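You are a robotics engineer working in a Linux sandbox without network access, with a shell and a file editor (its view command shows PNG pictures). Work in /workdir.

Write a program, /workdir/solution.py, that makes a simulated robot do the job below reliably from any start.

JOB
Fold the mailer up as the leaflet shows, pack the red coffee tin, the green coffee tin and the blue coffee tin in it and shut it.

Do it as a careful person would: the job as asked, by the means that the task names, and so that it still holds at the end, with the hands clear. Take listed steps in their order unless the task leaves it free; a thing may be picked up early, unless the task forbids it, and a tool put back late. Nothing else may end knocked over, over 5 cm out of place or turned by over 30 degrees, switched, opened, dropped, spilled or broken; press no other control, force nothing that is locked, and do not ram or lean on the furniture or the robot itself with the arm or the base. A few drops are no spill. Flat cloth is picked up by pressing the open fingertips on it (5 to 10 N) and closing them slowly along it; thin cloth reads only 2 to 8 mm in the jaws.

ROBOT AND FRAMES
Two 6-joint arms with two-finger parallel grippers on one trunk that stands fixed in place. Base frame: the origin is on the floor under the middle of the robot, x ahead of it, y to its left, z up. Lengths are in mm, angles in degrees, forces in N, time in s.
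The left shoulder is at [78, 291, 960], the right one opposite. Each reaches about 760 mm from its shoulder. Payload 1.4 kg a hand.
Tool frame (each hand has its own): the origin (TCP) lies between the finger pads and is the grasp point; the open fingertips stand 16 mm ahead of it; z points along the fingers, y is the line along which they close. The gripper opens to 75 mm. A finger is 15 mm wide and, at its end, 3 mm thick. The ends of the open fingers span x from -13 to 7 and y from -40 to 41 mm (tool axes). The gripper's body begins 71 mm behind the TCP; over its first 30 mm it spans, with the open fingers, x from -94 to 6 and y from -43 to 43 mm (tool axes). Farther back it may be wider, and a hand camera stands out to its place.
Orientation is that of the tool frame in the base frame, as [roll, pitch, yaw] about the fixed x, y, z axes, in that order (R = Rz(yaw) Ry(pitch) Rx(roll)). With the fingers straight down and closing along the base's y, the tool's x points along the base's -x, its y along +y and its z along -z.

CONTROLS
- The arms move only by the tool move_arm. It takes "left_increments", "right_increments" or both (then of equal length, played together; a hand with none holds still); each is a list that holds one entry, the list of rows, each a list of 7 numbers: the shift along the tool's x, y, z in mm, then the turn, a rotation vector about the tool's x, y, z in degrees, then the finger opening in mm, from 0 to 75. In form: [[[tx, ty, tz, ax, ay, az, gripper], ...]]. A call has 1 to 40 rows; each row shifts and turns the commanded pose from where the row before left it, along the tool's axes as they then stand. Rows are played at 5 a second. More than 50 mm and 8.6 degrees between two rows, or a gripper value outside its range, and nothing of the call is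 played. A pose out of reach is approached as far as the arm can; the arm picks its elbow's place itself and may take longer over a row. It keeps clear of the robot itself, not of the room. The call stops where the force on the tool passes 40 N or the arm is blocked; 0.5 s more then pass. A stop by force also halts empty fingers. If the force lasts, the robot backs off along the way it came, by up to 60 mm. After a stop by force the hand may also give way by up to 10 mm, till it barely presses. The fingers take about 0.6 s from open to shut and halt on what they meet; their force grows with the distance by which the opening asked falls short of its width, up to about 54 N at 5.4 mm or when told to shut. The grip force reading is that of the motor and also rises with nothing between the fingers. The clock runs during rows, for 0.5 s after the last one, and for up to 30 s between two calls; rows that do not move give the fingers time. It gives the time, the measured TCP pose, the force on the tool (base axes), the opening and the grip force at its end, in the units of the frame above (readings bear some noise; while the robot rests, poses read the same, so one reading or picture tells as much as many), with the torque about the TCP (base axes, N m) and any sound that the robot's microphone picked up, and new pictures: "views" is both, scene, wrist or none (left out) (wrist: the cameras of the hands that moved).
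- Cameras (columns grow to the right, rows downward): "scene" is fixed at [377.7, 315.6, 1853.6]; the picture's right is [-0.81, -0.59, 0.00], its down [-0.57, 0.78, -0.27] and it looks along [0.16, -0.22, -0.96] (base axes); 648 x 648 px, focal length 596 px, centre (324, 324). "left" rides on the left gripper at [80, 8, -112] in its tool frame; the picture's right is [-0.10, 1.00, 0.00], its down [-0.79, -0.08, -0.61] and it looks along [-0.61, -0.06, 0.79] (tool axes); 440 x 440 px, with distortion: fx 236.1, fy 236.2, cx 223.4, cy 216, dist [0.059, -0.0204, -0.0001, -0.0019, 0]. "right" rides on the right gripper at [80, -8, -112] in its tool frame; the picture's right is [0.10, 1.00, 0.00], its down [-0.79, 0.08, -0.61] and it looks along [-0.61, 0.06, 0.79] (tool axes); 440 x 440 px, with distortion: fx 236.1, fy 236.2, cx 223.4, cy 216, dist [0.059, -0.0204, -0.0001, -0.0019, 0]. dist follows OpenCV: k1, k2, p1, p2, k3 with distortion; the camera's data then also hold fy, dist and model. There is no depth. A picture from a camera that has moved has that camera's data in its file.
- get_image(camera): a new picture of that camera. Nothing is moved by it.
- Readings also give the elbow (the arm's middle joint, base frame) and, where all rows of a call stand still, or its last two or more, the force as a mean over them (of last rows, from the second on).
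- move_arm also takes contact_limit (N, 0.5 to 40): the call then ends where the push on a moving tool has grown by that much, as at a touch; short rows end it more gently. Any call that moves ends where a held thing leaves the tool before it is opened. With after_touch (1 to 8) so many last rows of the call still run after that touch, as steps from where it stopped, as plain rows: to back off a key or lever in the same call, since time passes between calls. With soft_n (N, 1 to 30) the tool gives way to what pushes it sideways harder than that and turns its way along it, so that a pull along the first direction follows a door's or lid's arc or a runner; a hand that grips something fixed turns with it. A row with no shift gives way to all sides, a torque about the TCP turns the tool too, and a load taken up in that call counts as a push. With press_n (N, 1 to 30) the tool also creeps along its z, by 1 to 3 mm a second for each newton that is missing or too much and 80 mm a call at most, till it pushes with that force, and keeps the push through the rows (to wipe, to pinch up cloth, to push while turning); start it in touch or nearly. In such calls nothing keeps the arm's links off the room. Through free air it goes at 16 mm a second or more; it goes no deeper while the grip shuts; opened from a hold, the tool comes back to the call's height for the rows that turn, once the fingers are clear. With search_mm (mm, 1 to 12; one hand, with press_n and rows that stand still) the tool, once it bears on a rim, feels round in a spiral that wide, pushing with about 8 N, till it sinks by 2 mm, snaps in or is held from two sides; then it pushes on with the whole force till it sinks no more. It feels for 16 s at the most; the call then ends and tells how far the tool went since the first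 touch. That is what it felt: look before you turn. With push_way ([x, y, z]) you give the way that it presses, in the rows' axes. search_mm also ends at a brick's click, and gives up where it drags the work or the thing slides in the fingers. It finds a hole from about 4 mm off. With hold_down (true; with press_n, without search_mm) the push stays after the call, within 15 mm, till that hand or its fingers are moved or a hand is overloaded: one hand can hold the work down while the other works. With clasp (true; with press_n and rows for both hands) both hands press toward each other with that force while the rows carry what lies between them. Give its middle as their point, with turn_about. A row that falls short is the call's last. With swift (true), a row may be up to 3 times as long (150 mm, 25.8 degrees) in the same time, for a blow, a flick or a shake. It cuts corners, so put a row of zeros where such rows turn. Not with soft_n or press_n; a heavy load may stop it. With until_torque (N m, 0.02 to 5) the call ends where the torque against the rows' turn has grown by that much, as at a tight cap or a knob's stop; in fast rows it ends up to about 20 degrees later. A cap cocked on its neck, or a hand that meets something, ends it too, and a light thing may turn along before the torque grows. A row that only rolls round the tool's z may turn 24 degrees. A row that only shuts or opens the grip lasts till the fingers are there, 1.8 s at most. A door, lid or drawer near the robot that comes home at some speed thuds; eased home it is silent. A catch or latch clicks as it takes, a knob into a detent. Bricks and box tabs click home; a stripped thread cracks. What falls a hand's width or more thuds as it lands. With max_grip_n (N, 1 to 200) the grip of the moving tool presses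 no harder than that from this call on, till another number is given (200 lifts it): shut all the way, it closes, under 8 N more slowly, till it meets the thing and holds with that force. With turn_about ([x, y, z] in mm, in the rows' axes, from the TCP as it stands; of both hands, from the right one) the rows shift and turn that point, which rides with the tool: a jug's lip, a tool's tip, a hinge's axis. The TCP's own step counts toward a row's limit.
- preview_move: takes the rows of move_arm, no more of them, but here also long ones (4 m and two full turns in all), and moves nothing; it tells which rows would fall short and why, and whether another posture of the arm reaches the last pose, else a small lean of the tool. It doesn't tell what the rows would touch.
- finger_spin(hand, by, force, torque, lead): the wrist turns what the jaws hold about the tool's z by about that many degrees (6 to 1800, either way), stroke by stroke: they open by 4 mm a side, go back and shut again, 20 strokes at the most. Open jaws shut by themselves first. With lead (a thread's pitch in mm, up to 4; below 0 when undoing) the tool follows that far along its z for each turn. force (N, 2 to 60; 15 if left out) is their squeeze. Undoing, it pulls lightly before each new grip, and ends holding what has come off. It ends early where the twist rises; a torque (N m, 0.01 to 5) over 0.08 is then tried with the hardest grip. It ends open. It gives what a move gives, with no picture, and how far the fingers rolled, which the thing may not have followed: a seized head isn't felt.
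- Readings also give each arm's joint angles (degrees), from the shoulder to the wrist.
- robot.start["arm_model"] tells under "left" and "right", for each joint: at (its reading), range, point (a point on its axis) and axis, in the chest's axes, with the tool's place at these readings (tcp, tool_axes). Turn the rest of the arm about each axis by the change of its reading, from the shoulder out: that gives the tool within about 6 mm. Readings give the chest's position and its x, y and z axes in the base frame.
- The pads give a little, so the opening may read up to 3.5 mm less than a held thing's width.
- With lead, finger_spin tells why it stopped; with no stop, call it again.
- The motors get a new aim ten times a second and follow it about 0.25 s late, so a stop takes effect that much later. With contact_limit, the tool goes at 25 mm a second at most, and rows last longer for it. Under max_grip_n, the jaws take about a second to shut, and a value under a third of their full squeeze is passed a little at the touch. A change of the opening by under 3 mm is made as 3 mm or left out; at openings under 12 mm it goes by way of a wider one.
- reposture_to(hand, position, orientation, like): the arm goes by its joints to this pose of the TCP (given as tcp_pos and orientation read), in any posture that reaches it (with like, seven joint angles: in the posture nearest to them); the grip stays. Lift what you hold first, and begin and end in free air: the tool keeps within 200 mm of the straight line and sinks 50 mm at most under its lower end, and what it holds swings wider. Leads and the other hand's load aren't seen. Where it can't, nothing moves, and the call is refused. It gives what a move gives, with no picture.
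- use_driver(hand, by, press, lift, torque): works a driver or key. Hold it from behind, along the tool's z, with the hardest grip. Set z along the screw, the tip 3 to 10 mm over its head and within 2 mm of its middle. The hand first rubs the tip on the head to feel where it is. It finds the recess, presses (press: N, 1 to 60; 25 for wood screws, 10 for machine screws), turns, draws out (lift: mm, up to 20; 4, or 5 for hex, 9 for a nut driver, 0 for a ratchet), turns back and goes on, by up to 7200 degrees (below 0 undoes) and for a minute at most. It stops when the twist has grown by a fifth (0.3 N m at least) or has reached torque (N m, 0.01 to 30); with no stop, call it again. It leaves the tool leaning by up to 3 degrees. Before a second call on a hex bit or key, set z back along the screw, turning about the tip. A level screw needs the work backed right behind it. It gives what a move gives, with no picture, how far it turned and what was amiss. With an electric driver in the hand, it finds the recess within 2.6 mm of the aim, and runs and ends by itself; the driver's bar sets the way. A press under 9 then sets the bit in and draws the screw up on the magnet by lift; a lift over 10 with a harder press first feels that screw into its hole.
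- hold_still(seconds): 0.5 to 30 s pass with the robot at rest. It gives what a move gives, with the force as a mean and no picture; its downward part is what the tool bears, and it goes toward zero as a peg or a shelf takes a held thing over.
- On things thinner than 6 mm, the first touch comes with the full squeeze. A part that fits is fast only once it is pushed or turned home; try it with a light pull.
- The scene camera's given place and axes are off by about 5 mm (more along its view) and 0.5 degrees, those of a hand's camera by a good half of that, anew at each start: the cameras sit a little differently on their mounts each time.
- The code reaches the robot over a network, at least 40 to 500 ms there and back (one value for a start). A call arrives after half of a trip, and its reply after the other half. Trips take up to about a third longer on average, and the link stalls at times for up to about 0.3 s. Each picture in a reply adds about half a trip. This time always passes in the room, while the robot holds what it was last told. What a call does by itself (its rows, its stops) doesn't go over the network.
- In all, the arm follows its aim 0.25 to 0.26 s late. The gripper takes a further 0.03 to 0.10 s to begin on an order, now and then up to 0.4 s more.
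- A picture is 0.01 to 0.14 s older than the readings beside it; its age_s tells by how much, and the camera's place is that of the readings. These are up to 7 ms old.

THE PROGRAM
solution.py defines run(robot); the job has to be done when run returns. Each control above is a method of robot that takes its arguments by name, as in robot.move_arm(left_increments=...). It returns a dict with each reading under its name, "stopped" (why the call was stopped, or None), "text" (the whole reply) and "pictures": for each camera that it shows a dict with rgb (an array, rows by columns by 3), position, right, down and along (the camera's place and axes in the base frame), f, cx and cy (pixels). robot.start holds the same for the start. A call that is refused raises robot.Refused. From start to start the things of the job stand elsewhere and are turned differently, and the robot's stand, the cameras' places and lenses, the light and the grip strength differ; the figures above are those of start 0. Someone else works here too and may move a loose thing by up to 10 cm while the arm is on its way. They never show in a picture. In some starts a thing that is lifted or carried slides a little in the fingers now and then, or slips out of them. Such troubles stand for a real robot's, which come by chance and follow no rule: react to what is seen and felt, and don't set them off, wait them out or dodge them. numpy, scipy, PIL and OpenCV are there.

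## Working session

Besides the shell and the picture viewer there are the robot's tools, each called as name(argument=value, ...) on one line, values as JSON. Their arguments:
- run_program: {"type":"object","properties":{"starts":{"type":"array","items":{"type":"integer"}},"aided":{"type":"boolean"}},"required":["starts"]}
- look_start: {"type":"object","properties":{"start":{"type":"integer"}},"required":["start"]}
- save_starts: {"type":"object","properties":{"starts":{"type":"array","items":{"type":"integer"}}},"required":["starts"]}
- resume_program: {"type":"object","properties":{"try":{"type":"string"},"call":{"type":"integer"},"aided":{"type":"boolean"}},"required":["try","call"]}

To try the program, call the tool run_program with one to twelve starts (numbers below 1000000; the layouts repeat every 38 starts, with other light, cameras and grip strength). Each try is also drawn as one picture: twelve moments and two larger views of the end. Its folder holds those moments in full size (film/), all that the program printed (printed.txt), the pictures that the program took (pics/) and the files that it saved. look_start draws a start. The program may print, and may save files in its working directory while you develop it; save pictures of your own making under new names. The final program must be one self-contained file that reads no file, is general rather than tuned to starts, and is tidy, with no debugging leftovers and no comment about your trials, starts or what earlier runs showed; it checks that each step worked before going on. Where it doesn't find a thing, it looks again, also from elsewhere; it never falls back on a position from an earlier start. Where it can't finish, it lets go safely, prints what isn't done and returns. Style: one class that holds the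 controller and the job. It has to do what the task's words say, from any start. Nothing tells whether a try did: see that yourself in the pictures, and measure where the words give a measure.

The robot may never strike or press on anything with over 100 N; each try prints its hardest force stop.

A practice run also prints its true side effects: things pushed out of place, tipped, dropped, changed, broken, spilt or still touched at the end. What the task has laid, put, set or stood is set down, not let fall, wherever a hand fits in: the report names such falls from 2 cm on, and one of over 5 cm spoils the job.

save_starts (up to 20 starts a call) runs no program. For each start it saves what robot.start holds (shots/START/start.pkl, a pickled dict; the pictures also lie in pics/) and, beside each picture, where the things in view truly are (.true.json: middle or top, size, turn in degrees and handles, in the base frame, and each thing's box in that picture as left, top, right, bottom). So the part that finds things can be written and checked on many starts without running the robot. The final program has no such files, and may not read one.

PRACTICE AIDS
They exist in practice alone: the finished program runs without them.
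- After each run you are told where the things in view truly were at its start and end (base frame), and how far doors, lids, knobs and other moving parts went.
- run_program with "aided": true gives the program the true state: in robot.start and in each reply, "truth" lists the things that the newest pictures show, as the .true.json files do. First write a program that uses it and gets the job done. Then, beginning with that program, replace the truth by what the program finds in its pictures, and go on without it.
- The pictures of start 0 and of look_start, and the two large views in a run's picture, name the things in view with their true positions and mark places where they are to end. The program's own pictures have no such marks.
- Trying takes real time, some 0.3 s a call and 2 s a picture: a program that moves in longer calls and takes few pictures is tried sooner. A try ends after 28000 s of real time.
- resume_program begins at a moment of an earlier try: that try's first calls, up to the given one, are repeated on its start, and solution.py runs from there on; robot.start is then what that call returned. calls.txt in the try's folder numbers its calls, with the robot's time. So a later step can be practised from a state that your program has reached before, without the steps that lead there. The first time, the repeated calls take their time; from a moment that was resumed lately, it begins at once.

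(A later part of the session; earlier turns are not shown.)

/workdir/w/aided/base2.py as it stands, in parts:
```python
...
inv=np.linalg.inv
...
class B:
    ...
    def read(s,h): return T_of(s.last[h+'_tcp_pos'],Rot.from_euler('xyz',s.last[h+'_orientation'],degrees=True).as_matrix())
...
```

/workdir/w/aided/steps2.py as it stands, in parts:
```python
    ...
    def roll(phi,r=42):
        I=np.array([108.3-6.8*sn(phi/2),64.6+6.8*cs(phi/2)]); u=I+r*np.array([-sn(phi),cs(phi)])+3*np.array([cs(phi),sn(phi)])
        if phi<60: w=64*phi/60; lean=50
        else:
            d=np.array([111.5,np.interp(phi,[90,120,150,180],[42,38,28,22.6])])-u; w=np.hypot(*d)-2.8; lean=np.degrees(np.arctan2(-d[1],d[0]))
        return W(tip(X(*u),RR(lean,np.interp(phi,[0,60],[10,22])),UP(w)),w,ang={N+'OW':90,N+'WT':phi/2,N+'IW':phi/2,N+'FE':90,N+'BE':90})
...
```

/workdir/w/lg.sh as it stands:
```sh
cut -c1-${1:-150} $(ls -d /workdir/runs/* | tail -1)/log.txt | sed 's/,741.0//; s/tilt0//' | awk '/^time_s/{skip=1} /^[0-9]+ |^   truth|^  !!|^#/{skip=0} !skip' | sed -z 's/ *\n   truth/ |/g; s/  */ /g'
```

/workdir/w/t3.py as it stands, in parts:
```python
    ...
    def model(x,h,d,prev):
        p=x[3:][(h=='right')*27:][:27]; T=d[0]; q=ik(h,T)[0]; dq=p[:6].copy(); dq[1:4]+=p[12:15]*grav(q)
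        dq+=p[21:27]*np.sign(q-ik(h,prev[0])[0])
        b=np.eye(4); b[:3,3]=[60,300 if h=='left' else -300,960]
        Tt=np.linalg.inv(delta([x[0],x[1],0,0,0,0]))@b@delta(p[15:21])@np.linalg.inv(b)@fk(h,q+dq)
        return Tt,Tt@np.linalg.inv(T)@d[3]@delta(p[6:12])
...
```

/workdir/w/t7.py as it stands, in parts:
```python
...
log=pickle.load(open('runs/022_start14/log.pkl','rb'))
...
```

```bash
cd /workdir; lg(){ cut -c1-190 runs/$1_*/log.txt | sed 's/,741.0//; s/tilt0//' | awk '/^time_s/{skip=1} /^[0-9]+ |^   truth|^  !!|^#/{skip=0} !skip' | sed -z 's/ *\n   truth/ |/g; s/  */ /g' | sed 's/ r \[[^]]*\] F/ F/; s/\] e \[[^]]*\]/]/' | cut -c1-140; }; lg 037 | head -16; echo; lg 040 | head -22; echo; lg 044 | head -22; echo;  lg 046 | head -12; lg 047 | head -5; lg 048 | head -12
```

```text
107 hold l [-41 -7.4 3.4] F [-1.1 -1.5 16.8] w 0.0 | @1,-0,-0 LFE=-40
110 ear r [68 44 23] F [1.9 -2.4 1.1] w 0.0 | @1,-0,-0 BW=81 RBE=155 | @1,-0,-0 RBE=80
115 ear r [69 -48 23] F [1.8 -2.9 0.9] w 0.0 | @-5,4,2 FW=82 RFE=160 | @-5,4,2 RFE=83
123 hold r [41 -5.2 3.6] F [0.4 -0.4 18.2] w 0.0 | @0,0,0
126 ear l [-66 47 23] F [0.0 -2.2 1.6] w 0.0 | @0,0,0 BW=77 LBE=155 | @0,0,0 LBE=80
131 ear l [-70 -45 24] F [-0.8 -1.4 -0.6] w 0.0 | @0,0,0 FW=84 LFE=152 | @0,0,0 LFE=78
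138 hold l [-52 -9.5 2.3] F [-0.7 -0.1 22] w 0.0 | @0,0,0
140 nudge r [205 1.2 109] F [0.1 2.7 -1.8] w 0.0 | @0,1,0 BW=88 RWG=1
143 nudge r [52 -97 98] F [-0.1 -0.8 -1.0] w 0.0 | @0,1,0 FW=92 L=-2
146 low r [254 -10.3 2.4] F [0.3 0.3 0.3] w 0.0 | @0,1,0
147 under r [213 -10.4 44] F [0.3 0.6 -1.6] w 0.0 | @0,1,0 FW=91 RIW=23 ROW=12 RWT=8
148 raise r [113 -9.9 110] F [1.4 -1.2 1.2] w 0.0 | @0,1,0 BW=84 FW=87 RBE=88 RFE=88 RIW=22 ROW=77
149 roll r [91 -8.8 72] F [3.9 -2.4 4.6] w 64.2 | @0,1,0 RBE=90 RFE=90 RIW=36 ROW=90 RWT=20
150 roll r [86 -7.4 59] F [2.4 -1.0 2.2] w 55.5 | @0,1,0 RIW=41 RWT=46
151 roll r [88 -6.6 46] F [2.2 -1.4 3.2] w 45.8 | @0,1,0 RIW=42 RWT=73
152 roll r [90 -6.7 39] F [1.4 -2.2 3.3] w 39.0 | @0,1,0 RIW=40 RWT=89

161 light r [106 -7.8 31] F [0.5 -0.1 2.6] w 9.0 | @1,-0,0
# 13.0 9.0 None
162 down10 r [106 -6.8 29] F [0.1 -0.3 12.5] w 9.0 | @1,-0,0 RIW=108 RWT=72
# 14.3 9.0 None
 !! down18 heard: click, click
163 down18 r [106 -8.8 27] F [0.2 -0.6 18.8] w 9.2 | @1,-0,0 BW=88 FW=88 RIW=100 RWT=80
# 14.7 9.2 None
164 down25 r [107 -10.2 23] F [-1.4 2.0 21] w 9.2 | @1,-0,0
# 15.6 9.2 None
165 open r [108 -10.8 26] F [0.1 0.4 -1.1] w 30.2 | @1,-0,0 RIW=98
# 0.0 30.2 None
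166 off r [110 -42 114] F [-0.0 -0.1 -1.0] w 30.2 | @1,-0,0
# calls 166

172 hold r [37 -7.8 1.4] F [-1.1 -0.5 21] w 0.0 | @0,1,0
174 flatten l [-143 82 133] F [0.5 -5.7 -0.6] w 0.0 | @0,1,0 L=-5 LWG=-19
175 back l [-161 5.0 134] F [-1.6 2.5 -0.7] w 0.0 | @0,1,0 L=-2 LWG=-3
177 low l [-249 -22 7.4] F [-0.2 0.1 1.1] w 0.0 | @0,1,0
178 touch l [-241 -23 4.5] F [-5.2 0.0 1.0] w 0.0 | @0,1,0
179 under l [-213 -23 59] F [-0.7 -1.4 0.9] w 0.0 | @0,1,0 LIW=29 LOW=12 LWT=12
180 raise l [-114 -22 110] F [-2.6 1.3 0.4] w 0.0 | @0,1,0 LFE=88 LIW=22 LOW=77
181 roll l [-88 -17.0 46] F [-1.5 -2.1 2.7] w 45.5 | @0,1,0 LBE=90 LFE=90 LIW=42 LOW=90
182 roll l [-98 -16.6 30] F [0.3 -0.0 2.9] w 22.8 | @0,1,0
183 squeeze l [-100 -16.5 30] F [0.1 2.6 -5.7] w 19.8 | @0,1,0 LOW=89
184 rock l [-102 -18.5 32] F [-2.1 -2.5 5.5] w 13.5 | @0,0,0 LOW=90
186 down l [-104 -21 28] F [-0.0 1.1 21] w 13.5 | @0,0,0
190 slide l [-15.1 -17.9 30] F [-2.1 -1.1 -0.4] w 9.0 | @90,-3,-2
191 off l [-136 -65 129] F [1.8 2.0 -0.2] w 34.0 | @-4,-2,0 LWT=70 | @-4,-2,0 LIW=109
# tin [329 74 28] 11 25 75 0
194 down r [331 74 35] F [0.1 -0.2 1.4] w 75.0 | @0,-0,-0
195 grip r [331 73 34] F [-0.1 -0.3 0.5] w 53.5 | @0,-0,-0
196 lift r [330 74 110] F [-0.1 -0.6 -1.5] w 53.5 | @0,-0,-0
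198 lower r [-55 9.0 31] F [-0.3 0.2 0.7] w 53.5 | @0,-0,-0,tilt2 L=-2
199 set r [-56 7.9 28] F [0.5 -0.1 2.3] w 53.5 | @0,1,-0 L=-6 | @-2,4,-2 L=-1
# [array([-56, 13.0, 21]), array([358, 165, 28]), array([387, 255, 28])]
# tin [354 173 28] 11 15 75 0

224 hold r [57 -12.0 39] F [-0.8 1.3 20] w 0.0 | @0,-0,-0
226 in l [-131 67 132] F [-0.2 1.7 -1.1] w 50.2 | @0,-0,-0
228 roll l [-109 39 134] F [-1.0 -1.1 1.4] w 2.2 | @0,-0,-0 BW=88 L=1 LWG=69
229 wing l [-71 27 134] F [-3.9 -1.2 -0.4] w 30.5 | @0,-0,-0 BW=91 LWG=117
230 wing l [-42 53 139] F [-2.3 -3.1 1.1] w 30.2 | @0,-0,-0 BW=88 L=-6 LWG=157
231 wing l [-38 68 139] F [-1.3 -2.7 -0.8] w 30.2 | @0,-0,-0 L=-7 LWG=172 | @0,-0,-0 BW=89 L=-1 LWG=91 | @0,-0,-0
239 hold l [-59 -12.3 42] F [3.0 6.4 15.8] w 0.0 | @0,-0,-0
241 in r [128 67 133] F [0.8 -0.4 1.6] w 49.5 | @0,-0,-0
243 roll r [108 42 135] F [1.9 -3.3 2.8] w 2.5 | @0,-0,-0 BW=88 RWG=68
244 wing r [74 29 131] F [5.3 -0.4 -0.1] w 30.5 | @0,-0,-0 BW=91 L=3 RWG=116
245 wing r [41 51 135] F [1.8 -1.9 1.1] w 30.0 | @0,-0,-0 BW=88 L=-5 RWG=159
246 wing r [37 66 136] F [1.5 -4.4 1.4] w 30.0 | @0,-0,-0 BW=87 L=-7 RWG=172 | @0,-0,-0 BW=89 RWG=92
249 in r [63 67 221] F [-0.5 2.5 1.3] w 50.0 | @0,-0,-0 L=-1
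251 roll r [62 74 193] F [4.4 -4.6 5.1] w 2.5 | @-1,1,1 BW=85 L=-8 TF=98
252 back r [63 35 210] F [-0.6 0.9 0.3] w 2.5 | @-1,1,1 BW=90 L=4 TF=51
253 open r [108 18.8 229] F [-1.9 2.0 -1.2] w 36.5 | @-1,1,1 L=1 TF=50
257 land r [35 67 228] F [0.7 1.2 1.3] w 48.5 | @-1,1,1
255 push r [37 26 181] F [-2.6 2.2 6.0] w 52.5 | @0,-0,-0 BW=91 L=14 TF=98
256 push r [38 23 157] F [2.1 -2.2 3.1] w 41.5 | @0,-0,-0 TF=124
259 lid r [35 -4.2 137] F [-0.5 1.0 3.1] w 41.8 | @0,-0,-0 L=31 TF=130
260 lid r [36 -24 110] F [1.3 -0.6 2.9] w 41.8 | @0,-0,-0 L=51
261 enter r [36 -31 92] F [1.5 0.1 3.2] w 41.8 | @0,2,-0 L=62
262 free r [37 -66 88] F [2.9 -1.1 2.6] w 75.0 | @3,-5,-2 L=74 TF=101
263 home r [37 -71 65] F [-1.0 1.1 2.6] w 75.0 | @4,-6,-2 L=89 TF=91
264 press r [40 -73 61] F [-0.5 0.2 11.2] w 75.0 | @4,-6,-2 L=91 TF=89
265 off r [157 -43 184] F [-0.6 1.4 0.1] w 75.0 | @4,-6,-2 | @4,-6,-2
# calls 267
```

```bash
cd /workdir; python3 - <<'E'
import pickle
def ang(r):
    o={}
    for t in r.get('truth') or []:
        if 'now' in t:
            k=''.join(w[0] for w in t['name'].split()[1:]).upper(); k=k.replace('LW','WG') if 'wing' in t['name'] else k
            o[k]=round(t['now'])
    return o
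for run,tags in(('033',('press','down','touch','lift')),('037',('hold','nudge','low','under')),('044',('low','touch','under'))):
    import glob
    L=pickle.load(open(glob.glob(f'runs/{run}_*/log.pkl')[0],'rb'))
    seen=0
    for tag,_,r in L:
        if tag in tags and r.get('pictures') or tag in('low','down','touch'): print(run,tag,bool(r.get('pictures')),{k:v for k,v in ang(r).items() if k[1:] in('IW','WT','OW') or k=='FW'})
E
```

```text
033 low False {'ROW': 0, 'RWT': 0, 'FW': 14, 'RIW': 11}
033 press True {'ROW': 0, 'RWT': 0, 'RIW': 11, 'LOW': 0}
033 press True {'ROW': 0, 'RWT': 0, 'LOW': 0, 'RIW': 11}
033 press True {'ROW': 0, 'RWT': 0, 'LOW': 0, 'RIW': 11}
033 down False {'ROW': 0, 'LOW': 0, 'RWT': 0, 'LWT': 0, 'RIW': 11, 'LIW': 10}
033 down False {'FW': 14, 'LOW': 0, 'ROW': 0, 'LWT': 0}
033 touch False {'FW': 13, 'LOW': 0, 'ROW': 0, 'LWT': 0, 'RWT': 0}
033 lift True {'FW': 33, 'LOW': 0, 'ROW': 0, 'LWT': 0, 'RWT': 0}
033 lift True {'FW': 85, 'ROW': 0, 'LOW': 0, 'RWT': 0, 'LWT': 0, 'RIW': 11}
037 nudge True {'FW': 84, 'LOW': 0, 'RIW': 11, 'LWT': 0, 'RWT': 0, 'ROW': 0}
037 nudge True {'FW': 92, 'LOW': 0, 'LWT': 0, 'LIW': 10}
037 low False {'RIW': 11, 'FW': 92, 'LOW': 0, 'RWT': 0, 'LWT': 0, 'ROW': 0}
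037 under True {'RIW': 23, 'RWT': 8, 'FW': 91, 'LOW': 0, 'ROW': 12, 'LWT': 0}
044 low False {'LIW': 10, 'RIW': 98, 'ROW': 90, 'FW': 88, 'RWT': 81, 'LWT': 0, 'LOW': 0}
044 touch True {'LIW': 11, 'RIW': 98, 'ROW': 90, 'FW': 88, 'LWT': 0, 'RWT': 81, 'LOW': 0}
044 under True {'LIW': 29, 'RIW': 98, 'ROW': 90, 'FW': 88, 'LWT': 12, 'RWT': 81, 'LOW': 12}
044 down True {'LOW': 89, 'RIW': 98, 'ROW': 90, 'FW': 88, 'RWT': 81}
044 down True {'LWT': 70, 'LOW': 90, 'LIW': 109, 'ROW': 90, 'RWT': 81}
044 down True {'LWT': 70, 'LOW': 90, 'LIW': 109, 'FW': 88}
044 down True {'LWT': 70, 'LOW': 90, 'LIW': 109, 'FW': 88}
```

```bash
cd /workdir; python3 - <<'E'
import glob,cv2,numpy as np
ims=[]
for run,i in(('033',-4),('037',5),('037',12),('044',-1),('046',-1),('048',-1)):
    f=sorted(glob.glob(f'runs/{run}_*/pics/*_scene.png'))[i]
    ims.append(cv2.resize(cv2.imread(f)[260:560,170:470],(440,440),interpolation=cv2.INTER_CUBIC))
for run,i in(('045',0),('047',0),('004',6)):
    fs=sorted(glob.glob(f'runs/{run}_start14/pics/*_right.png')); ims.append(cv2.imread(fs[min(i+1,len(fs)-1)]))
cv2.imwrite('w/m.png',np.vstack([np.hstack(ims[i:i+3]) for i in(0,3,6)]))
E
```

```text
(no output)
```

View /workdir/w/m.png

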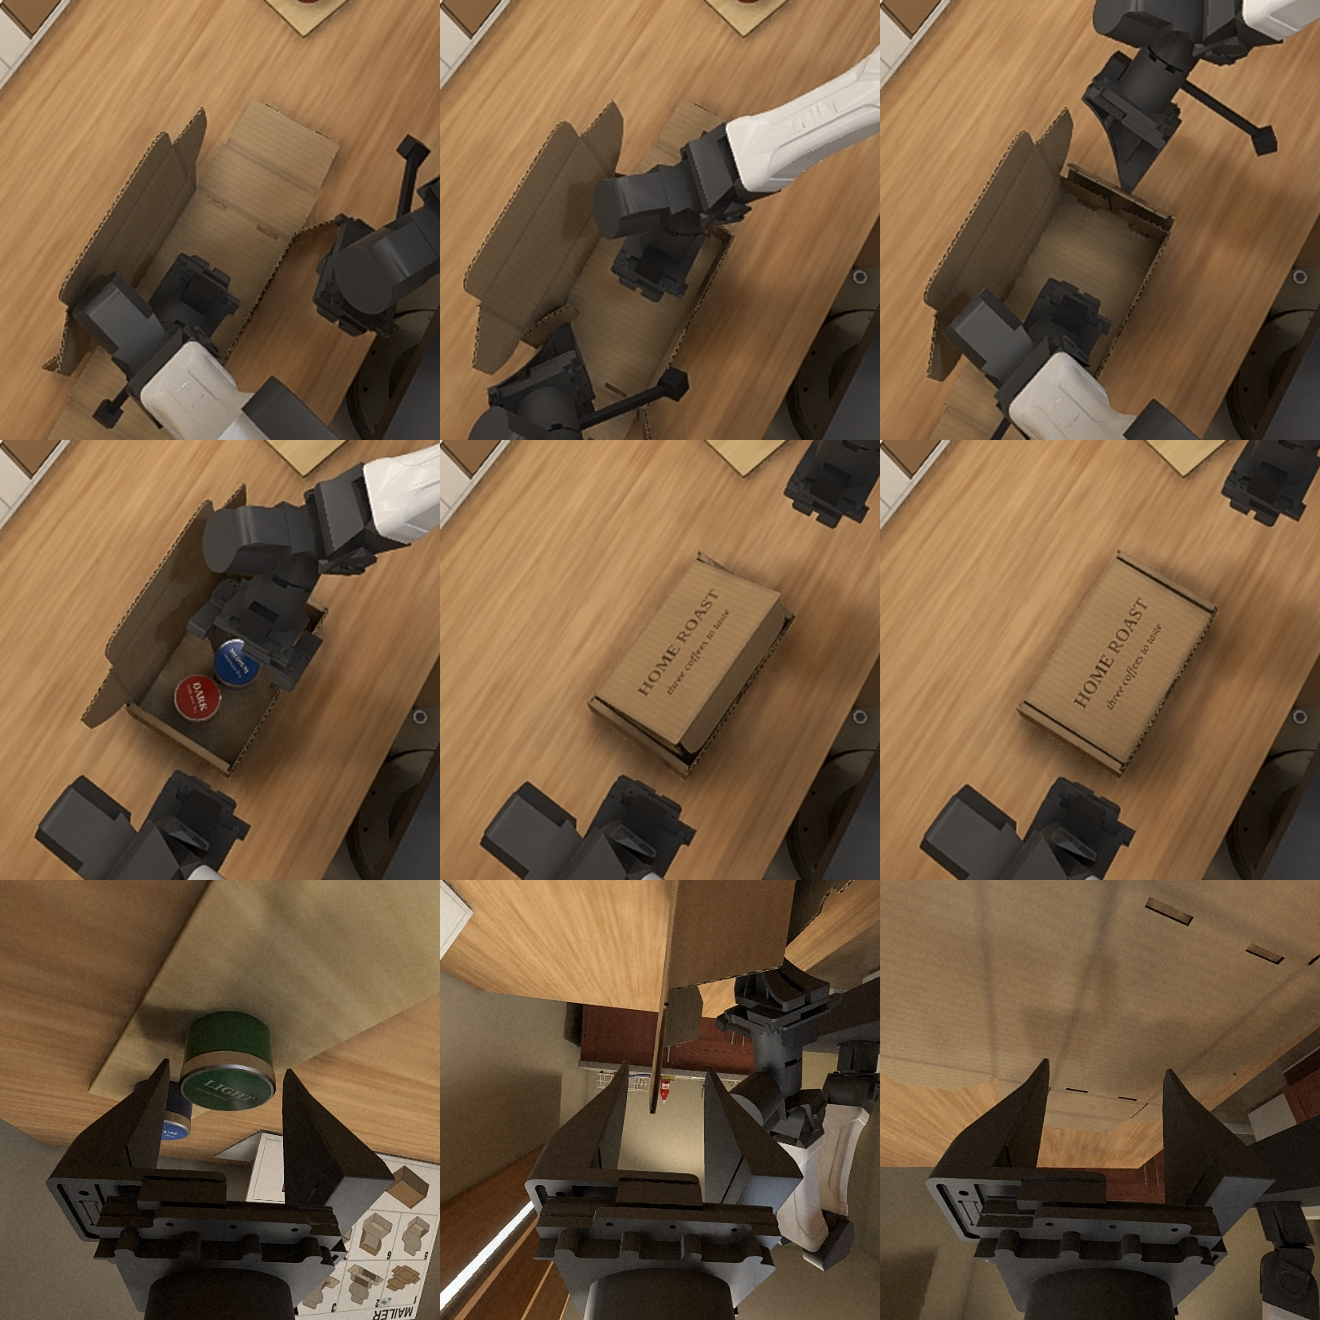

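```bash
cd /workdir; sed -n '/^def job/,$p' runs/004_start14/solution.py | head -50; cat w/t7.py | head -30; python3 -c "
import pickle
d=pickle.load(open('shots/14/start.pkl','rb'))
for h in ('left','right'): print([j['range'] for j in d['arm_model'][h]['joints']] if 'joints' in d['arm_model'][h] else d['arm_model'][h].keys())
print([k for k in d if k not in ('text','pictures')])
L=pickle.load(open('runs/044_start14/log.pkl','rb'))
for t,_,r in L:
    if 'click' in r.get('text',''): print(r['text'][:700]); print([k for k in r]); break
L=pickle.load(open('runs/033_start14/log.pkl','rb')); print(L[-1][2]['stopped']); print(L[-1][2]['text'][-500:])
"; grep -h "left the tool" runs/*/log.txt | head -2 | cut -c1-300; grep -h "out of reach" runs/*/log.txt | head -2 | cut -c1-330
```

```text
import sys;sys.path.insert(0,'w')
RESUME=None
exec(open('w/base2.py').read())
import flat
log=pickle.load(open('runs/022_start14/log.pkl','rb'))
ims=[]
for k,(tag,cmd,r) in enumerate(log):
    for h,pic in (r.get('pictures') or {}).items():
        if h=='scene': continue
        T=T_of(r[h+'_tcp_pos'],Rot.from_euler('xyz',r[h+'_orientation'],degrees=True).as_matrix())
        X=inv(T)@flat.camT(pic); Tc=fk(h,ik(h,T)[0]+CAL[14][h])
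        M=MT(353,66,-102) if h=='left' else MT(386,50,-110)
        C,i=flat.fit(pic,inv(M)@Tc@X,sig=(10,10,10,3,3,3),do_coarse=False)
        Tv=C@inv(X); Tp=inv(M)@Tc
        print(k,h,i['inl'],'tip seen-pred',((Tv-Tp)@[0,0,16,1])[:3],'rot',vec(Tv@inv(Tp))[3:],'sd',np.sqrt(np.diag(i['cov'])))
        w=r[h+'_grip_width']
        if k in(2,4,12,14):
            pts=np.array([[x,s*(w/2+t),16] for x in(8,) for s in(1,-1) for t in(0,2.75)])
            q=flat.project(pic,X,pts); im=cv2.resize(pic['rgb'][160:215,140:320,::-1],None,fx=7,fy=7,interpolation=cv2.INTER_CUBIC)
            for p in q: cv2.circle(im,tuple(((p+.5-[140,160])*7).astype(int)),2,(0,255,0),-1)
            ims.append(im)
cv2.imwrite('w/m.png',np.vstack([np.hstack([a[:,:1260] for a in ims[i:i+1]]) for i in range(4)])[::2,::2])
dict_keys(['at', 'range', 'point', 'axis', 'slides', 'tcp', 'tool_axes'])
dict_keys(['at', 'range', 'point', 'axis', 'slides', 'tcp', 'tool_axes'])
['stopped', 'time_s', 'left_tcp_pos', 'left_orientation', 'left_contact_force', 'left_torque', 'left_grip_width', 'left_grasp_force', 'left_joint angles', 'left_elbow', 'right_tcp_pos', 'right_orientation', 'right_contact_force', 'right_torque', 'right_grip_width', 'right_grasp_force', 'right_joint angles', 'right_elbow', 'chest position', 'chest axes', 'arm_model']
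stopped in row 7 (right hand): the force on the tool passed its limit at 45 N (the readings are from after the stop); the commanded pose is now the measured one
th: 0.0
right_grasp_force: 39.2
right_joint angles: [43.1, 18.5, 0.0, 138.0, -9.4, 62.8, -42.8]
right_elbow: [136.1, -229.0, 1210.1]
right joints allow a turn about the tool's z of: [170.0, -70.0]
chest position: [-0.1, 0.0, 960.1]
chest axes: [[1.0, 0.0, 0.0001], [0.0, 1.0, 0.0], [-0.0001, 0.0, 1.0]]
stops so far: 1, the hardest at 45 N
stopped in row 7 (right hand): the force on the tool passed its limit at 45 N (the readings are from after the stop); the commanded pose is now the measured one
259 push r [41 -18.6 131] e [6.0 -11.2 -3.2] r [-2.2 -1.0 -0.1] F [-0.2 -0.7 1.3] w 46.0 stopped in row 9 (right hand): the held thing left the tool; the commanded pose is now the measured one 
  !! pre right hand out of reach, approached as far as the arm can: row 14 (row 14: the arm would meet the other arm; short by 4.0 mm and 0.0 degrees)
  !! pre left hand out of reach, approached as far as the arm can: row 3 (row 3: the arm would meet the other arm; short by 8.0 mm and 5.0 degrees)
```

```bash
cd /workdir; grep -n "def \|^class" runs/004_start14/solution.py | tail -8; tail -32 runs/004_start14/solution.py | cut -c1-220; python3 -c "
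import pickle,numpy as np
d=pickle.load(open('shots/14/start.pkl','rb'))
for h in ('left','right'): print(np.round(d['arm_model'][h]['range']).tolist())
print([ (np.round(pickle.load(open(f'shots/{s}/start.pkl','rb'))['chest position'],1).tolist()) for s in (0,1,2,3,12,22)])
L=pickle.load(open('runs/040_start14/log.pkl','rb'))
for t,_,r in L:
    if 'click' in r.get('text',''): print([l for l in r['text'].split('\n') if 'click' in l]); print([k for k in r if k not in d]); break
"
```

```text
11:    def __init__(s,robot):
16:    def read(s,h):
18:    def go(s,step=35,ang=7,hold=0,tag='',**kw):
39:def ik(hand,T):
52:def margin(hand,T):
55:def fk(hand,q):
62:def jgo(b,h,T,**kw):
76:def run(robot):
    n=1
    while True:
        Ts=[b.cmd[h]]+[fk(h,qa+(qb-qa)*(i+1)/n) for i in range(n)]
        rows=[]
        for A,Bb in zip(Ts,Ts[1:]):
            D=np.linalg.inv(A)@Bb; rows.append([*map(float,D[:3,3]),*map(float,np.degrees(Rot.from_matrix(D[:3,:3]).as_rotvec())),b.grip[h]])
        r=np.array(rows)
        if np.linalg.norm(r[:,:3],axis=1).max()<40 and np.linalg.norm(r[:,3:6],axis=1).max()<8: break
        n+=1
    rows+=[[0,0,0,0,0,0,b.grip[h]]]*2
    b.last=b.r.move_arm(**{h+'_increments':[rows]},**kw); b.cmd[h]=Ts[-1]; b.log.append((h,dict(b.cmd),b.last))
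    M=b.read(h); print(h,M[:3,3]-T[:3,3],b.last['stopped'])
def run(robot):
    b=B(robot); rng=np.random.default_rng(1)
    m=[t for t in robot.start['truth'] if t['name']=='mailer'][0] if isinstance(robot.start['truth'],list) else None
    print(type(robot.start['truth']))
    c=np.array(m['centre'])
    D=axes([0,0,-1],[-1,0,0])
    park={'left':T_of([300,500,950],D),'right':T_of([300,-500,950],D)}
    b.go(**park,views='scene',tag='park')
    for h in('left','right'):
        k=0
        while k<14:
            t=rng.normal(0,.45,2); a=rng.uniform(0,2*np.pi)
            T=T_of(c+[rng.uniform(-120,150),rng.uniform(-200,200),rng.uniform(70,200)],axes([t[0],t[1],-1],[np.cos(a),np.sin(a),0]))
            if margin(h,T)<15 or (T@[80,0,-112,1])[0]<220 or T[0,3]<250 or (T@[80,0,-112,1])[2]<880 or (T@[-44,0,-166,1])[0]<250: continue
            cam=(T@[80,0,-112,1])[:3]; v=T[:3,:3]@[-.3,0,.95]
            if v[2]>-.6 or np.linalg.norm(cam+v*(741-cam[2])/v[2]-c-[30,0,0])>90: continue
            if abs(ik(h,T)[0][5]-ik(h,b.cmd[h])[0][5])>150: continue
            jgo(b,h,T,views='wrist'); k+=1
        jgo(b,h,park[h])
    pickle.dump(b.log,open('log.pkl','wb'))
[[-148.0, 173.0], [-88.0, 118.0], [0.0, 0.0], [2.0, 175.0], [-88.0, 88.0], [2.0, 178.0], [-118.0, 118.0]]
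[[-148.0, 173.0], [-88.0, 118.0], [0.0, 0.0], [2.0, 175.0], [-88.0, 88.0], [2.0, 178.0], [-118.0, 118.0]]
[[0.0, -0.0, 960.2], [0.2, -0.1, 960.2], [-0.1, -0.0, 960.0], [0.0, 0.2, 960.0], [-0.0, -0.1, 960.0], [-0.0, -0.0, 960.0]]
['heard: click, click']
['left_mean force', 'right_mean force', "right joints allow a turn about the tool's z of", 'heard', 'truth']
```

```bash
mkdir -p /workdir/p; cd /workdir; cat > p/a_geometry.py <<'E'
"""Fold a roll-end mailer, pack three coffee tins in it and shut it.

Lengths are in mm and angles in degrees. The mailer's frame lies on the table under the
middle of its floor, with x to its right, y toward the lid and z up.
"""
from collections import namedtuple

import cv2
import numpy as np
from numpy.linalg import inv, norm
from scipy import ndimage
from scipy.optimize import least_squares
from scipy.spatial.transform import Rotation

HANDS = ('left', 'right')
SIDE = {'left': -1, 'right': 1}
OTHER = {'left': 'right', 'right': 'left'}
X, Y, Z = np.eye(3)
TABLE = 740.0


# ---------------------------------------------------------------- poses

def sin(a):
    return np.sin(np.radians(a))


def cos(a):
    return np.cos(np.radians(a))


def unit(v):
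    v = np.asarray(v, float)
    return v / np.maximum(norm(v, axis=-1, keepdims=True), 1e-9)


def dot(a, b):
    return (a * b).sum(-1)


def rot(axis, angle):
    return cv2.Rodrigues(unit(axis) * np.radians(angle))[0]


def axes(z, x):
    """The orientation with this z axis and an x axis as near to x as can be."""
    z = unit(z)
    x = unit(x - z * dot(x, z))
    return np.column_stack([x, np.cross(z, x), z])


def pose(p=(0, 0, 0), R=np.eye(3)):
    T = np.eye(4)
    T[:3, :3], T[:3, 3] = R, p
    return T


def shift(x, y, z):
    return pose([x, y, z])


def motion(six):
    """The pose of a shift and a rotation vector."""
    return pose(six[:3], rot(six[3:], norm(six[3:])))


def twist(T):
    """The shift and the rotation vector of a pose."""
    return np.r_[T[:3, 3], Rotation.from_matrix(T[:3, :3]).as_rotvec(degrees=True)]


def about(p, axis, angle):
    R = rot(axis, angle)
    return pose(p - R @ p, R)


def carry(T, points):
    return np.asarray(points, float) @ T[:3, :3].T + T[:3, 3]


def on_table(x, y, yaw):
    return pose([x, y, TABLE], rot(Z, yaw))


def place_of(T):
    return np.array([T[0, 3], T[1, 3], np.degrees(np.arctan2(T[1, 0], T[0, 0]))])


# ---------------------------------------------------------------- the mailer

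Panel = namedtuple('Panel', 'parent hinge out outline')
HALF_CARD = 1.5


def make_panels():
    """The blank: each panel with the one it hangs on, its crease and its flat outline."""
    panels = {}

    def add(name, parent, hinge, out, outline):
        outline = np.array([[*p, HALF_CARD] for p in outline])
        if np.cross(outline[1] - outline[0], outline[2] - outline[1])[2] < 0:
            outline = outline[::-1]
        panels[name] = Panel(parent, np.array([*hinge, HALF_CARD]), np.array([*out, 0.]), outline)

    def band(half, a, b):
        return [(-half, a), (half, a), (half, b), (-half, b)]

    add('floor', None, (0, 0), (0, 0), band(108.3, -66.5, 66.5))
    add('front', 'floor', (0, -66.5), (0, -1), band(105, -128.7, -66.5))
    add('back', 'floor', (0, 66.5), (0, 1), band(105, 66.5, 129.5))
    add('lid', 'back', (0, 129.5), (0, 1), band(97.2, 129.5, 256.5))
    edge = [(92, 256.5), (92, 295), (86, 308), (73, 313.5)]
    add('tuck', 'lid', (0, 256.5), (0, 1), edge + [(-x, y) for x, y in edge[::-1]])
    for hand, s in SIDE.items():
        def add_side(name, parent, outline, f=1):
            add(f'{hand} {name}', parent, (s * outline[0][0], 0), (s, 0),
                [(s * x, f * y) for x, y in outline])

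        ear = [(105, 69), (166, 69), (166, 112), (143, 124.5), (105, 127)]
        add_side('front ear', 'front', ear, -1)
        add_side('back ear', 'back', ear)
        add_side('wall', 'floor', [(108.3, -66), (171.4, -66), (171.4, 66), (108.3, 66)])
        add_side('top', f'{hand} wall', [(171.4, -62.5), (178.2, -62.5), (178.2, 62.5), (171.4, 62.5)])
        add_side('inner', f'{hand} top', [(178.2, -62.5), (238, -60), (238, 60), (178.2, 62.5)])
        add_side('wing', 'lid', [(97.2, 130.5), (112, 137), (130, 153), (143, 172), (150, 188),
                                 (150, 232), (97.2, 251)])
    return panels


PANELS = make_panels()
NAMES = list(PANELS)


def panel_frames(fold):
    """Where each panel is taken by the angles of the creases."""
    frames = {'floor': np.eye(4)}
    for name, p in list(PANELS.items())[1:]:
        frames[name] = frames[p.parent]
        if fold.get(name):
            frames[name] = frames[name] @ about(p.hinge, [p.out[1], -p.out[0], 0], fold[name])
    return np.array(list(frames.values()))


def make_marks(step=10):
    """Points on the cut edges, creases and slots: place, way out, panel, panel beyond, is cut."""
    lines = []
    for name, p in PANELS.items():
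        for a, b in zip(p.outline, np.roll(p.outline, -1, 0)):
            out = np.cross(unit(b - a), Z)
            joined = [k for k, c in PANELS.items() if name in (k, c.parent) and c.parent
                      and abs(dot(c.out, out)) > .99 and abs(dot(a - c.hinge, c.out)) < .1]
            if not joined:
                lines.append((a, b, out, name, name, True))
            elif joined == [name]:
                lines.append((a, b, out, name, p.parent, False))
    for s in (-1, 1):
        for f in (-1, 1):
            a, b = np.array([[s * 101.3, f * y, HALF_CARD] for y in (24, 47)])
            lines.append((a, b, X, 'floor', 'floor', False))
    marks = [(a + (b - a) * (i + .5) / n, out, NAMES.index(own), NAMES.index(beyond), cut)
             for a, b, out, own, beyond, cut in lines if norm(b - a) > 14
             for n in [round(norm(b - a) / step)] for i in range(n)]
    return [np.array(column) for column in zip(*marks)]


MARK_AT, MARK_OUT, MARK_PANEL, MARK_BEYOND, MARK_CUT = make_marks()
OUTLINES = np.array([np.resize(p.outline, (8, 3)) for p in PANELS.values()])
OUTWARD = np.array([np.resize(np.cross(unit(np.roll(p.outline, -1, 0) - p.outline), Z), (8, 3))
                    for p in PANELS.values()])

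E
cat > p/b_vision.py <<'E'

# ---------------------------------------------------------------- seeing the mailer

STEP, RIM, LINE = range(3)   # any sharp change; flat card against wood; a thin dark line
Edges = namedtuple('Edges', 'index at lift along out kind')


def camera_pose(picture):
    u, _, v = np.linalg.svd(np.column_stack([picture['right'], picture['down'], picture['along']]))
    return pose(picture['position'], u @ v)


def project(picture, camera, points):
    c = (points - camera[:3, 3]) @ camera[:3, :3]
    x, y = (np.clip(c[..., i] / np.maximum(c[..., 2], 1), -1.5, 1.5) for i in (0, 1))
    if 'dist' in picture:
        k1, k2, p1, p2, k3 = picture['dist']
        r = np.minimum(x * x + y * y, 2)
        g = 1 + r * (k1 + r * (k2 + r * k3))
        x, y = x * g + 2 * p1 * x * y + p2 * (r + 2 * x * x), y * g + p1 * (r + 2 * y * y) + 2 * p2 * x * y
    return np.stack([picture['f'] * x + picture['cx'] - .5,
                     picture.get('fy', picture['f']) * y + picture['cy'] - .5], -1)


def sample(image, pixels):
    q = pixels.reshape(len(pixels), -1, 2).astype(np.float32)
    return cv2.remap(image, q, None, cv2.INTER_LINEAR).reshape(*pixels.shape[:-1], -1)


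def with_layers(picture):
    """Adds log brightness, log red over blue, and a mask of what is brown as wood and card are."""
    rgb = cv2.GaussianBlur(picture['rgb'].astype(np.float32), (0, 0), .6) + 4
    light, tint = np.log(rgb.sum(2)), np.log(rgb[..., 0] / rgb[..., 2])
    brown = (cv2.GaussianBlur(tint, (0, 0), 1.2) > .25) & (rgb.sum(2) > 90)
    brown = cv2.morphologyEx(brown.astype(np.uint8), cv2.MORPH_CLOSE, np.ones((7, 7), np.uint8))
    brown = cv2.erode(brown, np.ones((5, 5), np.uint8), borderValue=0)
    return dict(picture, layers=np.dstack([light, tint, brown.astype(np.float32)]))


def card_before(frames, eye, points):
    """How far before each point the eye's ray meets each panel; -inf where it misses."""
    R, origin = frames[:, :3, :3], frames[:, None, :3, 3]
    e, p = (eye - origin) @ R, (points - origin) @ R
    t = (HALF_CARD - e[..., 2]) / (p[..., 2] - e[..., 2] + 1e-9)
    hit = e + t[..., None] * (p - e)
    inside = (hit @ OUTWARD.transpose(0, 2, 1) < dot(OUTLINES, OUTWARD)[:, None] + .5).all(2)
    return np.where(inside & (t > 0), (1 - t) * norm(points - eye, axis=1), -np.inf)


def mark_points(frames, index):
    T = frames[MARK_PANEL[index]]
    return dot(T[:, :3, :3], MARK_AT[index, None]) + T[:, :3, 3]


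def visible_edges(fold, eye):
    """The marks that an eye sees of the mailer folded thus, and what each should look like."""
    frames = panel_frames(fold)
    at = mark_points(frames, slice(None))
    out = dot(frames[MARK_PANEL, :3, :3], MARK_OUT[:, None])
    face, beyond = frames[MARK_PANEL, :3, 2], frames[MARK_BEYOND, :3, 2]
    along, sight = np.cross(face, out), unit(eye - at)
    seen = (card_before(frames, eye, at).max(0) < 2) & (abs(dot(along, sight)) < .85)
    past = card_before(frames, eye, at + 4 * out)
    slit = MARK_CUT & (abs(past) < 1).any(0)
    rim = MARK_CUT & np.isinf(past).all(0) & (face[:, 2] > .995) & (at[:, 2] < 15)
    crease = ~MARK_CUT & (dot(face, beyond) > cos(30))
    face, beyond = (n * np.sign(dot(n, sight))[:, None] for n in (face, beyond))
    lift = HALF_CARD * (face + beyond) / np.maximum(1 + dot(face, beyond), 1)[:, None]
    lift[MARK_CUT & ~rim & ~slit & (dot(out, sight) > 0)] = 0
    lift[slit] += HALF_CARD * out[slit]
    for hand in HANDS:
        for name, way in (('top', 1), ('inner', -1)):   # these two creases show as one band
            twin = crease & (MARK_PANEL == NAMES.index(f'{hand} {name}'))
            lift[twin] -= 3.4 * way * out[twin]
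    kind = np.select([slit | crease, rim], [LINE, RIM], STEP)
    return Edges(np.nonzero(seen)[0], *(a[seen] for a in (at, lift, along, out, kind)))


def edge_answers(picture, camera, edges, reach):
    """How well each mark is matched at offsets across it (NaN where it is covered).

    Also gives the offsets, the marks' pixels, and the pixels per mm across them.
    """
    at = edges.at + edges.lift
    pixel = project(picture, camera, at)
    along = project(picture, camera, at + edges.along) - pixel
    across = unit(along[:, ::-1] * [1, -1])
    across *= np.where(dot(project(picture, camera, at + edges.out) - pixel, across) < 0, -1, 1)[:, None]
    across *= picture['f'] / np.maximum((at - camera[:3, 3]) @ camera[:3, 2], 50)[:, None]
    offsets = np.arange(-reach - 8, reach + 8.1, .5)
    grid = (pixel[:, None, None] + across[:, None, None] * offsets[:, None, None]
            + along[:, None, None] * np.linspace(-4, 4, 7)[:, None])
    light, tint, brown = np.moveaxis(sample(picture['layers'], grid).mean(2), -1, 0)
    smooth = ndimage.gaussian_filter1d
    rim = smooth(tint, 3, order=1) * 62
    step = np.sqrt(smooth((smooth(light, 2, order=1) * 30) ** 2 + (rim * .6) ** 2, 3))
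    line = smooth(light, 4, order=2) * 420
    answer = np.choose(edges.kind[:, None], [step, rim, line])
    answer[ndimage.minimum_filter1d(brown, 17) < .99] = np.nan
    return answer[:, 16:-16], offsets[16:-16], pixel, across


def support(picture, camera, fold, slack=1.5):
    """For each mark, from -1 where the picture denies it to 1 where it shows it; NaN if hidden."""
    edges = visible_edges(fold, camera[:3, 3])
    votes = np.full(len(MARK_AT), np.nan)
    if len(edges.index):
        answer = edge_answers(picture, camera, edges, slack)[0].max(1)
        votes[edges.index] = 2 * np.clip(answer, 0, 1) - 1
    return votes


def search_place(picture, camera, fold, reach, turns, cell=2.):
    """The shift and turn along the table that best lay the mailer's low edges on the picture."""
    eye, r = camera[:3, 3], int(reach / cell)
    middle = r + int(380 / cell)
    ticks = np.arange(-middle, middle + 1) * cell
    plane = np.stack(np.broadcast_arrays(ticks, ticks[:, None], 3.), -1)
    light, tint, brown = np.moveaxis(sample(picture['layers'], project(picture, camera, plane)), -1, 0)
    brown = ndimage.minimum_filter(brown, 5) > .99

    def slope(layer, *order):
        return ndimage.gaussian_filter(layer, 2.4 / cell, order=order) / cell ** sum(order)

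    tx, ty, lx, ly = slope(tint, 0, 1), slope(tint, 1, 0), slope(light, 0, 1), slope(light, 1, 0)
    lxx, lxy, lyy = slope(light, 0, 2), slope(light, 1, 1), slope(light, 2, 0)
    maps = {}

    def answers(kind, sector):
        if (kind, sector) not in maps:
            c, s = cos(sector * 22.5), sin(sector * 22.5)
            rim = (c * tx + s * ty) * 45
            a = (np.hypot((c * lx + s * ly) * 22, rim * .6) if kind == STEP else
                 rim if kind == RIM else np.maximum((c * c * lxx + 2 * c * s * lxy + s * s * lyy) * 150, 0))
            a = np.where(brown, np.clip(a, -1, 1) - .25 * (kind != RIM), 0).astype(np.float32)
            maps[kind, sector] = cv2.GaussianBlur(a, (0, 0), 1)
        return maps[kind, sector]

    def onto_plane(points):
        return (eye + (points - eye) * (eye[2] - 3) / (eye[2] - points[:, 2:]))[:, :2]

    edges = visible_edges(fold, eye)
    low = edges.at[:, 2] < 80
    best = (-np.inf,)
    for turn in turns:
        at, along, out = (a[low] @ rot(Z, turn).T for a in (edges.at + edges.lift, edges.along, edges.out))
        spot = onto_plane(at)
        across = (onto_plane(at + along) - spot)[:, ::-1] * [1, -1]
        across *= np.where(dot(across, out[:, :2]) < 0, -1, 1)[:, None]
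        sectors = np.round(np.degrees(np.arctan2(across[:, 1], across[:, 0])) / 22.5).astype(int) % 16
        cells = np.clip(np.round(spot / cell).astype(int) + middle, r, 2 * middle - r)
        total = sum(answers(k, s)[j - r:j + r + 1, i - r:i + r + 1]
                    for k, s, (i, j) in zip(edges.kind[low], sectors, cells))
        j, i = np.unravel_index(total.argmax(), total.shape)
        best = max(best, (total[j, i], (i - r) * cell, (j - r) * cell, turn))
    return pose([best[1], best[2], 0], rot(Z, best[3]))


def fit_edges(picture, model, spread, start=None, reaches=(10, 7, 5, 3, 3)):
    """Fits the numbers x of model(x) -> (camera, fold) to the picture; spread is their prior.

    Gives them with their covariance and the count of marks that agree.
    """
    x = np.zeros(len(spread)) if start is None else np.array(start, float)
    prior = np.diag(1. / np.square(spread))
    weight, agree = prior, 0
    for reach in reaches:
        camera, fold = model(x)
        edges = visible_edges(fold, camera[:3, 3])
        answer, offsets, pixel, across = edge_answers(picture, camera, edges, reach)
        answer = np.nan_to_num(answer)
        rows = np.arange(len(answer))
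        peak = np.clip(((np.clip(answer, 0, 1.5) + .05 * answer) * np.exp(-.5 * (offsets / reach) ** 2)).argmax(1),
                       1, len(offsets) - 2)
        a, b, c = (answer[rows, peak + k] for k in (-1, 0, 1))
        found = offsets[peak] + .5 * np.clip(.5 * (a - c) / np.minimum(a - 2 * b + c, -1e-6), -2, 2)
        trust = np.clip(b, 0, 1) ** 2 * (b > .3) * (abs(found) < reach - .5)
        gap = found * norm(across, axis=1)

        def moved(dx):
            camera, fold = model(x + dx)
            points = mark_points(panel_frames(fold), edges.index) + edges.lift
            return dot(project(picture, camera, points) - pixel, unit(across))

        J = np.array([moved(dx) / .01 for dx in np.eye(len(x)) * .01]).T
        dx, scale = np.zeros(len(x)), max(.7, reach / 4)
        for _ in range(8):
            w = trust / (1 + ((gap - J @ dx) / scale) ** 2)
            weight = J.T * w @ J + prior
            dx = np.linalg.solve(weight, J.T * w @ gap - prior @ x)
        x, agree = x + dx, int(((abs(gap - J @ dx) < 1) & (trust > 0)).sum())
    return x, inv(weight), agree


def fit_camera(picture, camera, spread):
    """The camera's true pose over the flat blank, from a near guess."""
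    x, covariance, agree = fit_edges(picture, lambda x: (camera @ motion(x), {}), spread)
    return camera @ motion(x), covariance, agree

E
cat > w/v1.py <<'E'
import pickle,json,time,sys
exec(open('p/a_geometry.py').read()+open('p/b_vision.py').read())
np.set_printoptions(precision=1,suppress=True,linewidth=200)
print(len(MARK_AT))
for s in range(38):
    pic=with_layers(pickle.load(open(f'shots/{s}/start.pkl','rb'))['pictures']['scene'])
    m=[x for x in json.load(open(f'shots/{s}/pics/000_scene.true.json'))['things'] if x['name']=='mailer'][0]
    t=time.time(); cam=camera_pose(pic); M=on_table(400,120,-90)
    M=M@search_place(pic,inv(M)@cam,{},300,range(-60,61,2),3.)
    x,cov,n=fit_edges(pic,lambda x:(inv(M@motion(np.r_[x[:2],0,0,0,x[2]]))@cam@motion(np.r_[x[3:]]),{}),[20,20,5,3,3,8,.4,.4,.4])
    M=M@motion(np.r_[x[:2],0,0,0,x[2]]); v=support(pic,inv(M)@cam@motion(x[3:]),{})
    print(s,place_of(M)-[*m['centre'][:2],m['yaw']],n,(~np.isnan(v)).sum(),round(np.nanmean(v),2),round(time.time()-t,1),end=' | ' if s%3<2 else '\n')
E
python3 w/v1.py
```

```text
433
0 [-0.8 -4.5  0.1] 314 359 0.3 0.5 | 1 [ 5.9 -4.1 -0.7] 228 318 -0.18 0.5 | 2 [ 9.5 -0.3 -0.3] 228 323 -0.09 0.5
3 [-7.2  5.  -0. ] 266 336 0.12 0.5 | 4 [ -6.9 -17.3  -0.5] 285 319 0.35 0.5 | 5 [-3.9 -8.8  0. ] 268 358 -0.01 0.5
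6 [-2.5  5.7 -0. ] 257 296 0.13 0.5 | 7 [3.5 1.2 0.6] 290 346 0.39 0.5 | 8 [-1.7  3.5  0.5] 235 288 0.31 0.5
9 [-6.4 -2.9 -0.6] 314 388 0.34 0.5 | 10 [-5.2 -3.3  0.5] 276 331 0.21 0.5 | 11 [0.5 0.1 0.1] 248 295 0.05 0.5
12 [0.1 1.3 0.4] 299 335 0.43 0.5 | 13 [ 5.7  0.  -0.7] 274 320 0.26 0.5 | 14 [ 5.5  0.6 -0.1] 278 327 0.3 0.5
15 [-1.9 -0.3  0.1] 264 311 0.1 0.5 | 16 [ 2.2 -3.6 -0.3] 270 314 0.2 0.6 | 17 [-2.5 -4.6  0.2] 254 320 0.21 0.5
18 [-11.4   1.8   0.2] 239 288 0.44 0.5 | 19 [-8.7 -3.9  0.4] 263 320 0.35 0.5 | 20 [-4.2  8.3  0.5] 273 359 0.25 0.5
21 [-17.4   4.4  -0.6] 222 302 0.11 0.5 | 22 [ 6.9 -7.6  0.5] 368 433 0.56 0.5 | 23 [-4.1 -5.3 -0.4] 278 366 -0.05 0.5
24 [-2.   2.6 -0.4] 267 328 0.38 0.5 | 25 [6.6 1.  0.4] 295 369 0.25 0.5 | 26 [-2.8  3.3 -0.4] 269 333 0.14 0.5
27 [-0.  -4.4 -0.4] 276 335 0.28 0.5 | 28 [ 3.6  0.3 -0.2] 284 336 0.34 0.5 | 29 [  1.8 -15.2   0. ] 300 353 0.31 0.6
30 [-1.2  1.6 -0.7] 250 314 0.24 0.5 | 31 [-2.  -4.9 -0.1] 284 343 -0.01 0.5 | 32 [-15.5  -3.9  -0.2] 292 351 0.26 0.5
33 [-1.2  0.4 -0.7] 258 306 0.41 0.5 | 34 [-2.3 -4.3  0.2] 215 274 0.08 0.5 | 35 [-6.1 -5.  -0.8] 227 322 -0.19 0.5
36 [-2.5 -7.3  0.6] 317 383 0.35 0.5 | 37 [ 5.4 -1.6  0.1] 248 287 0.44 0.5 | 
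```

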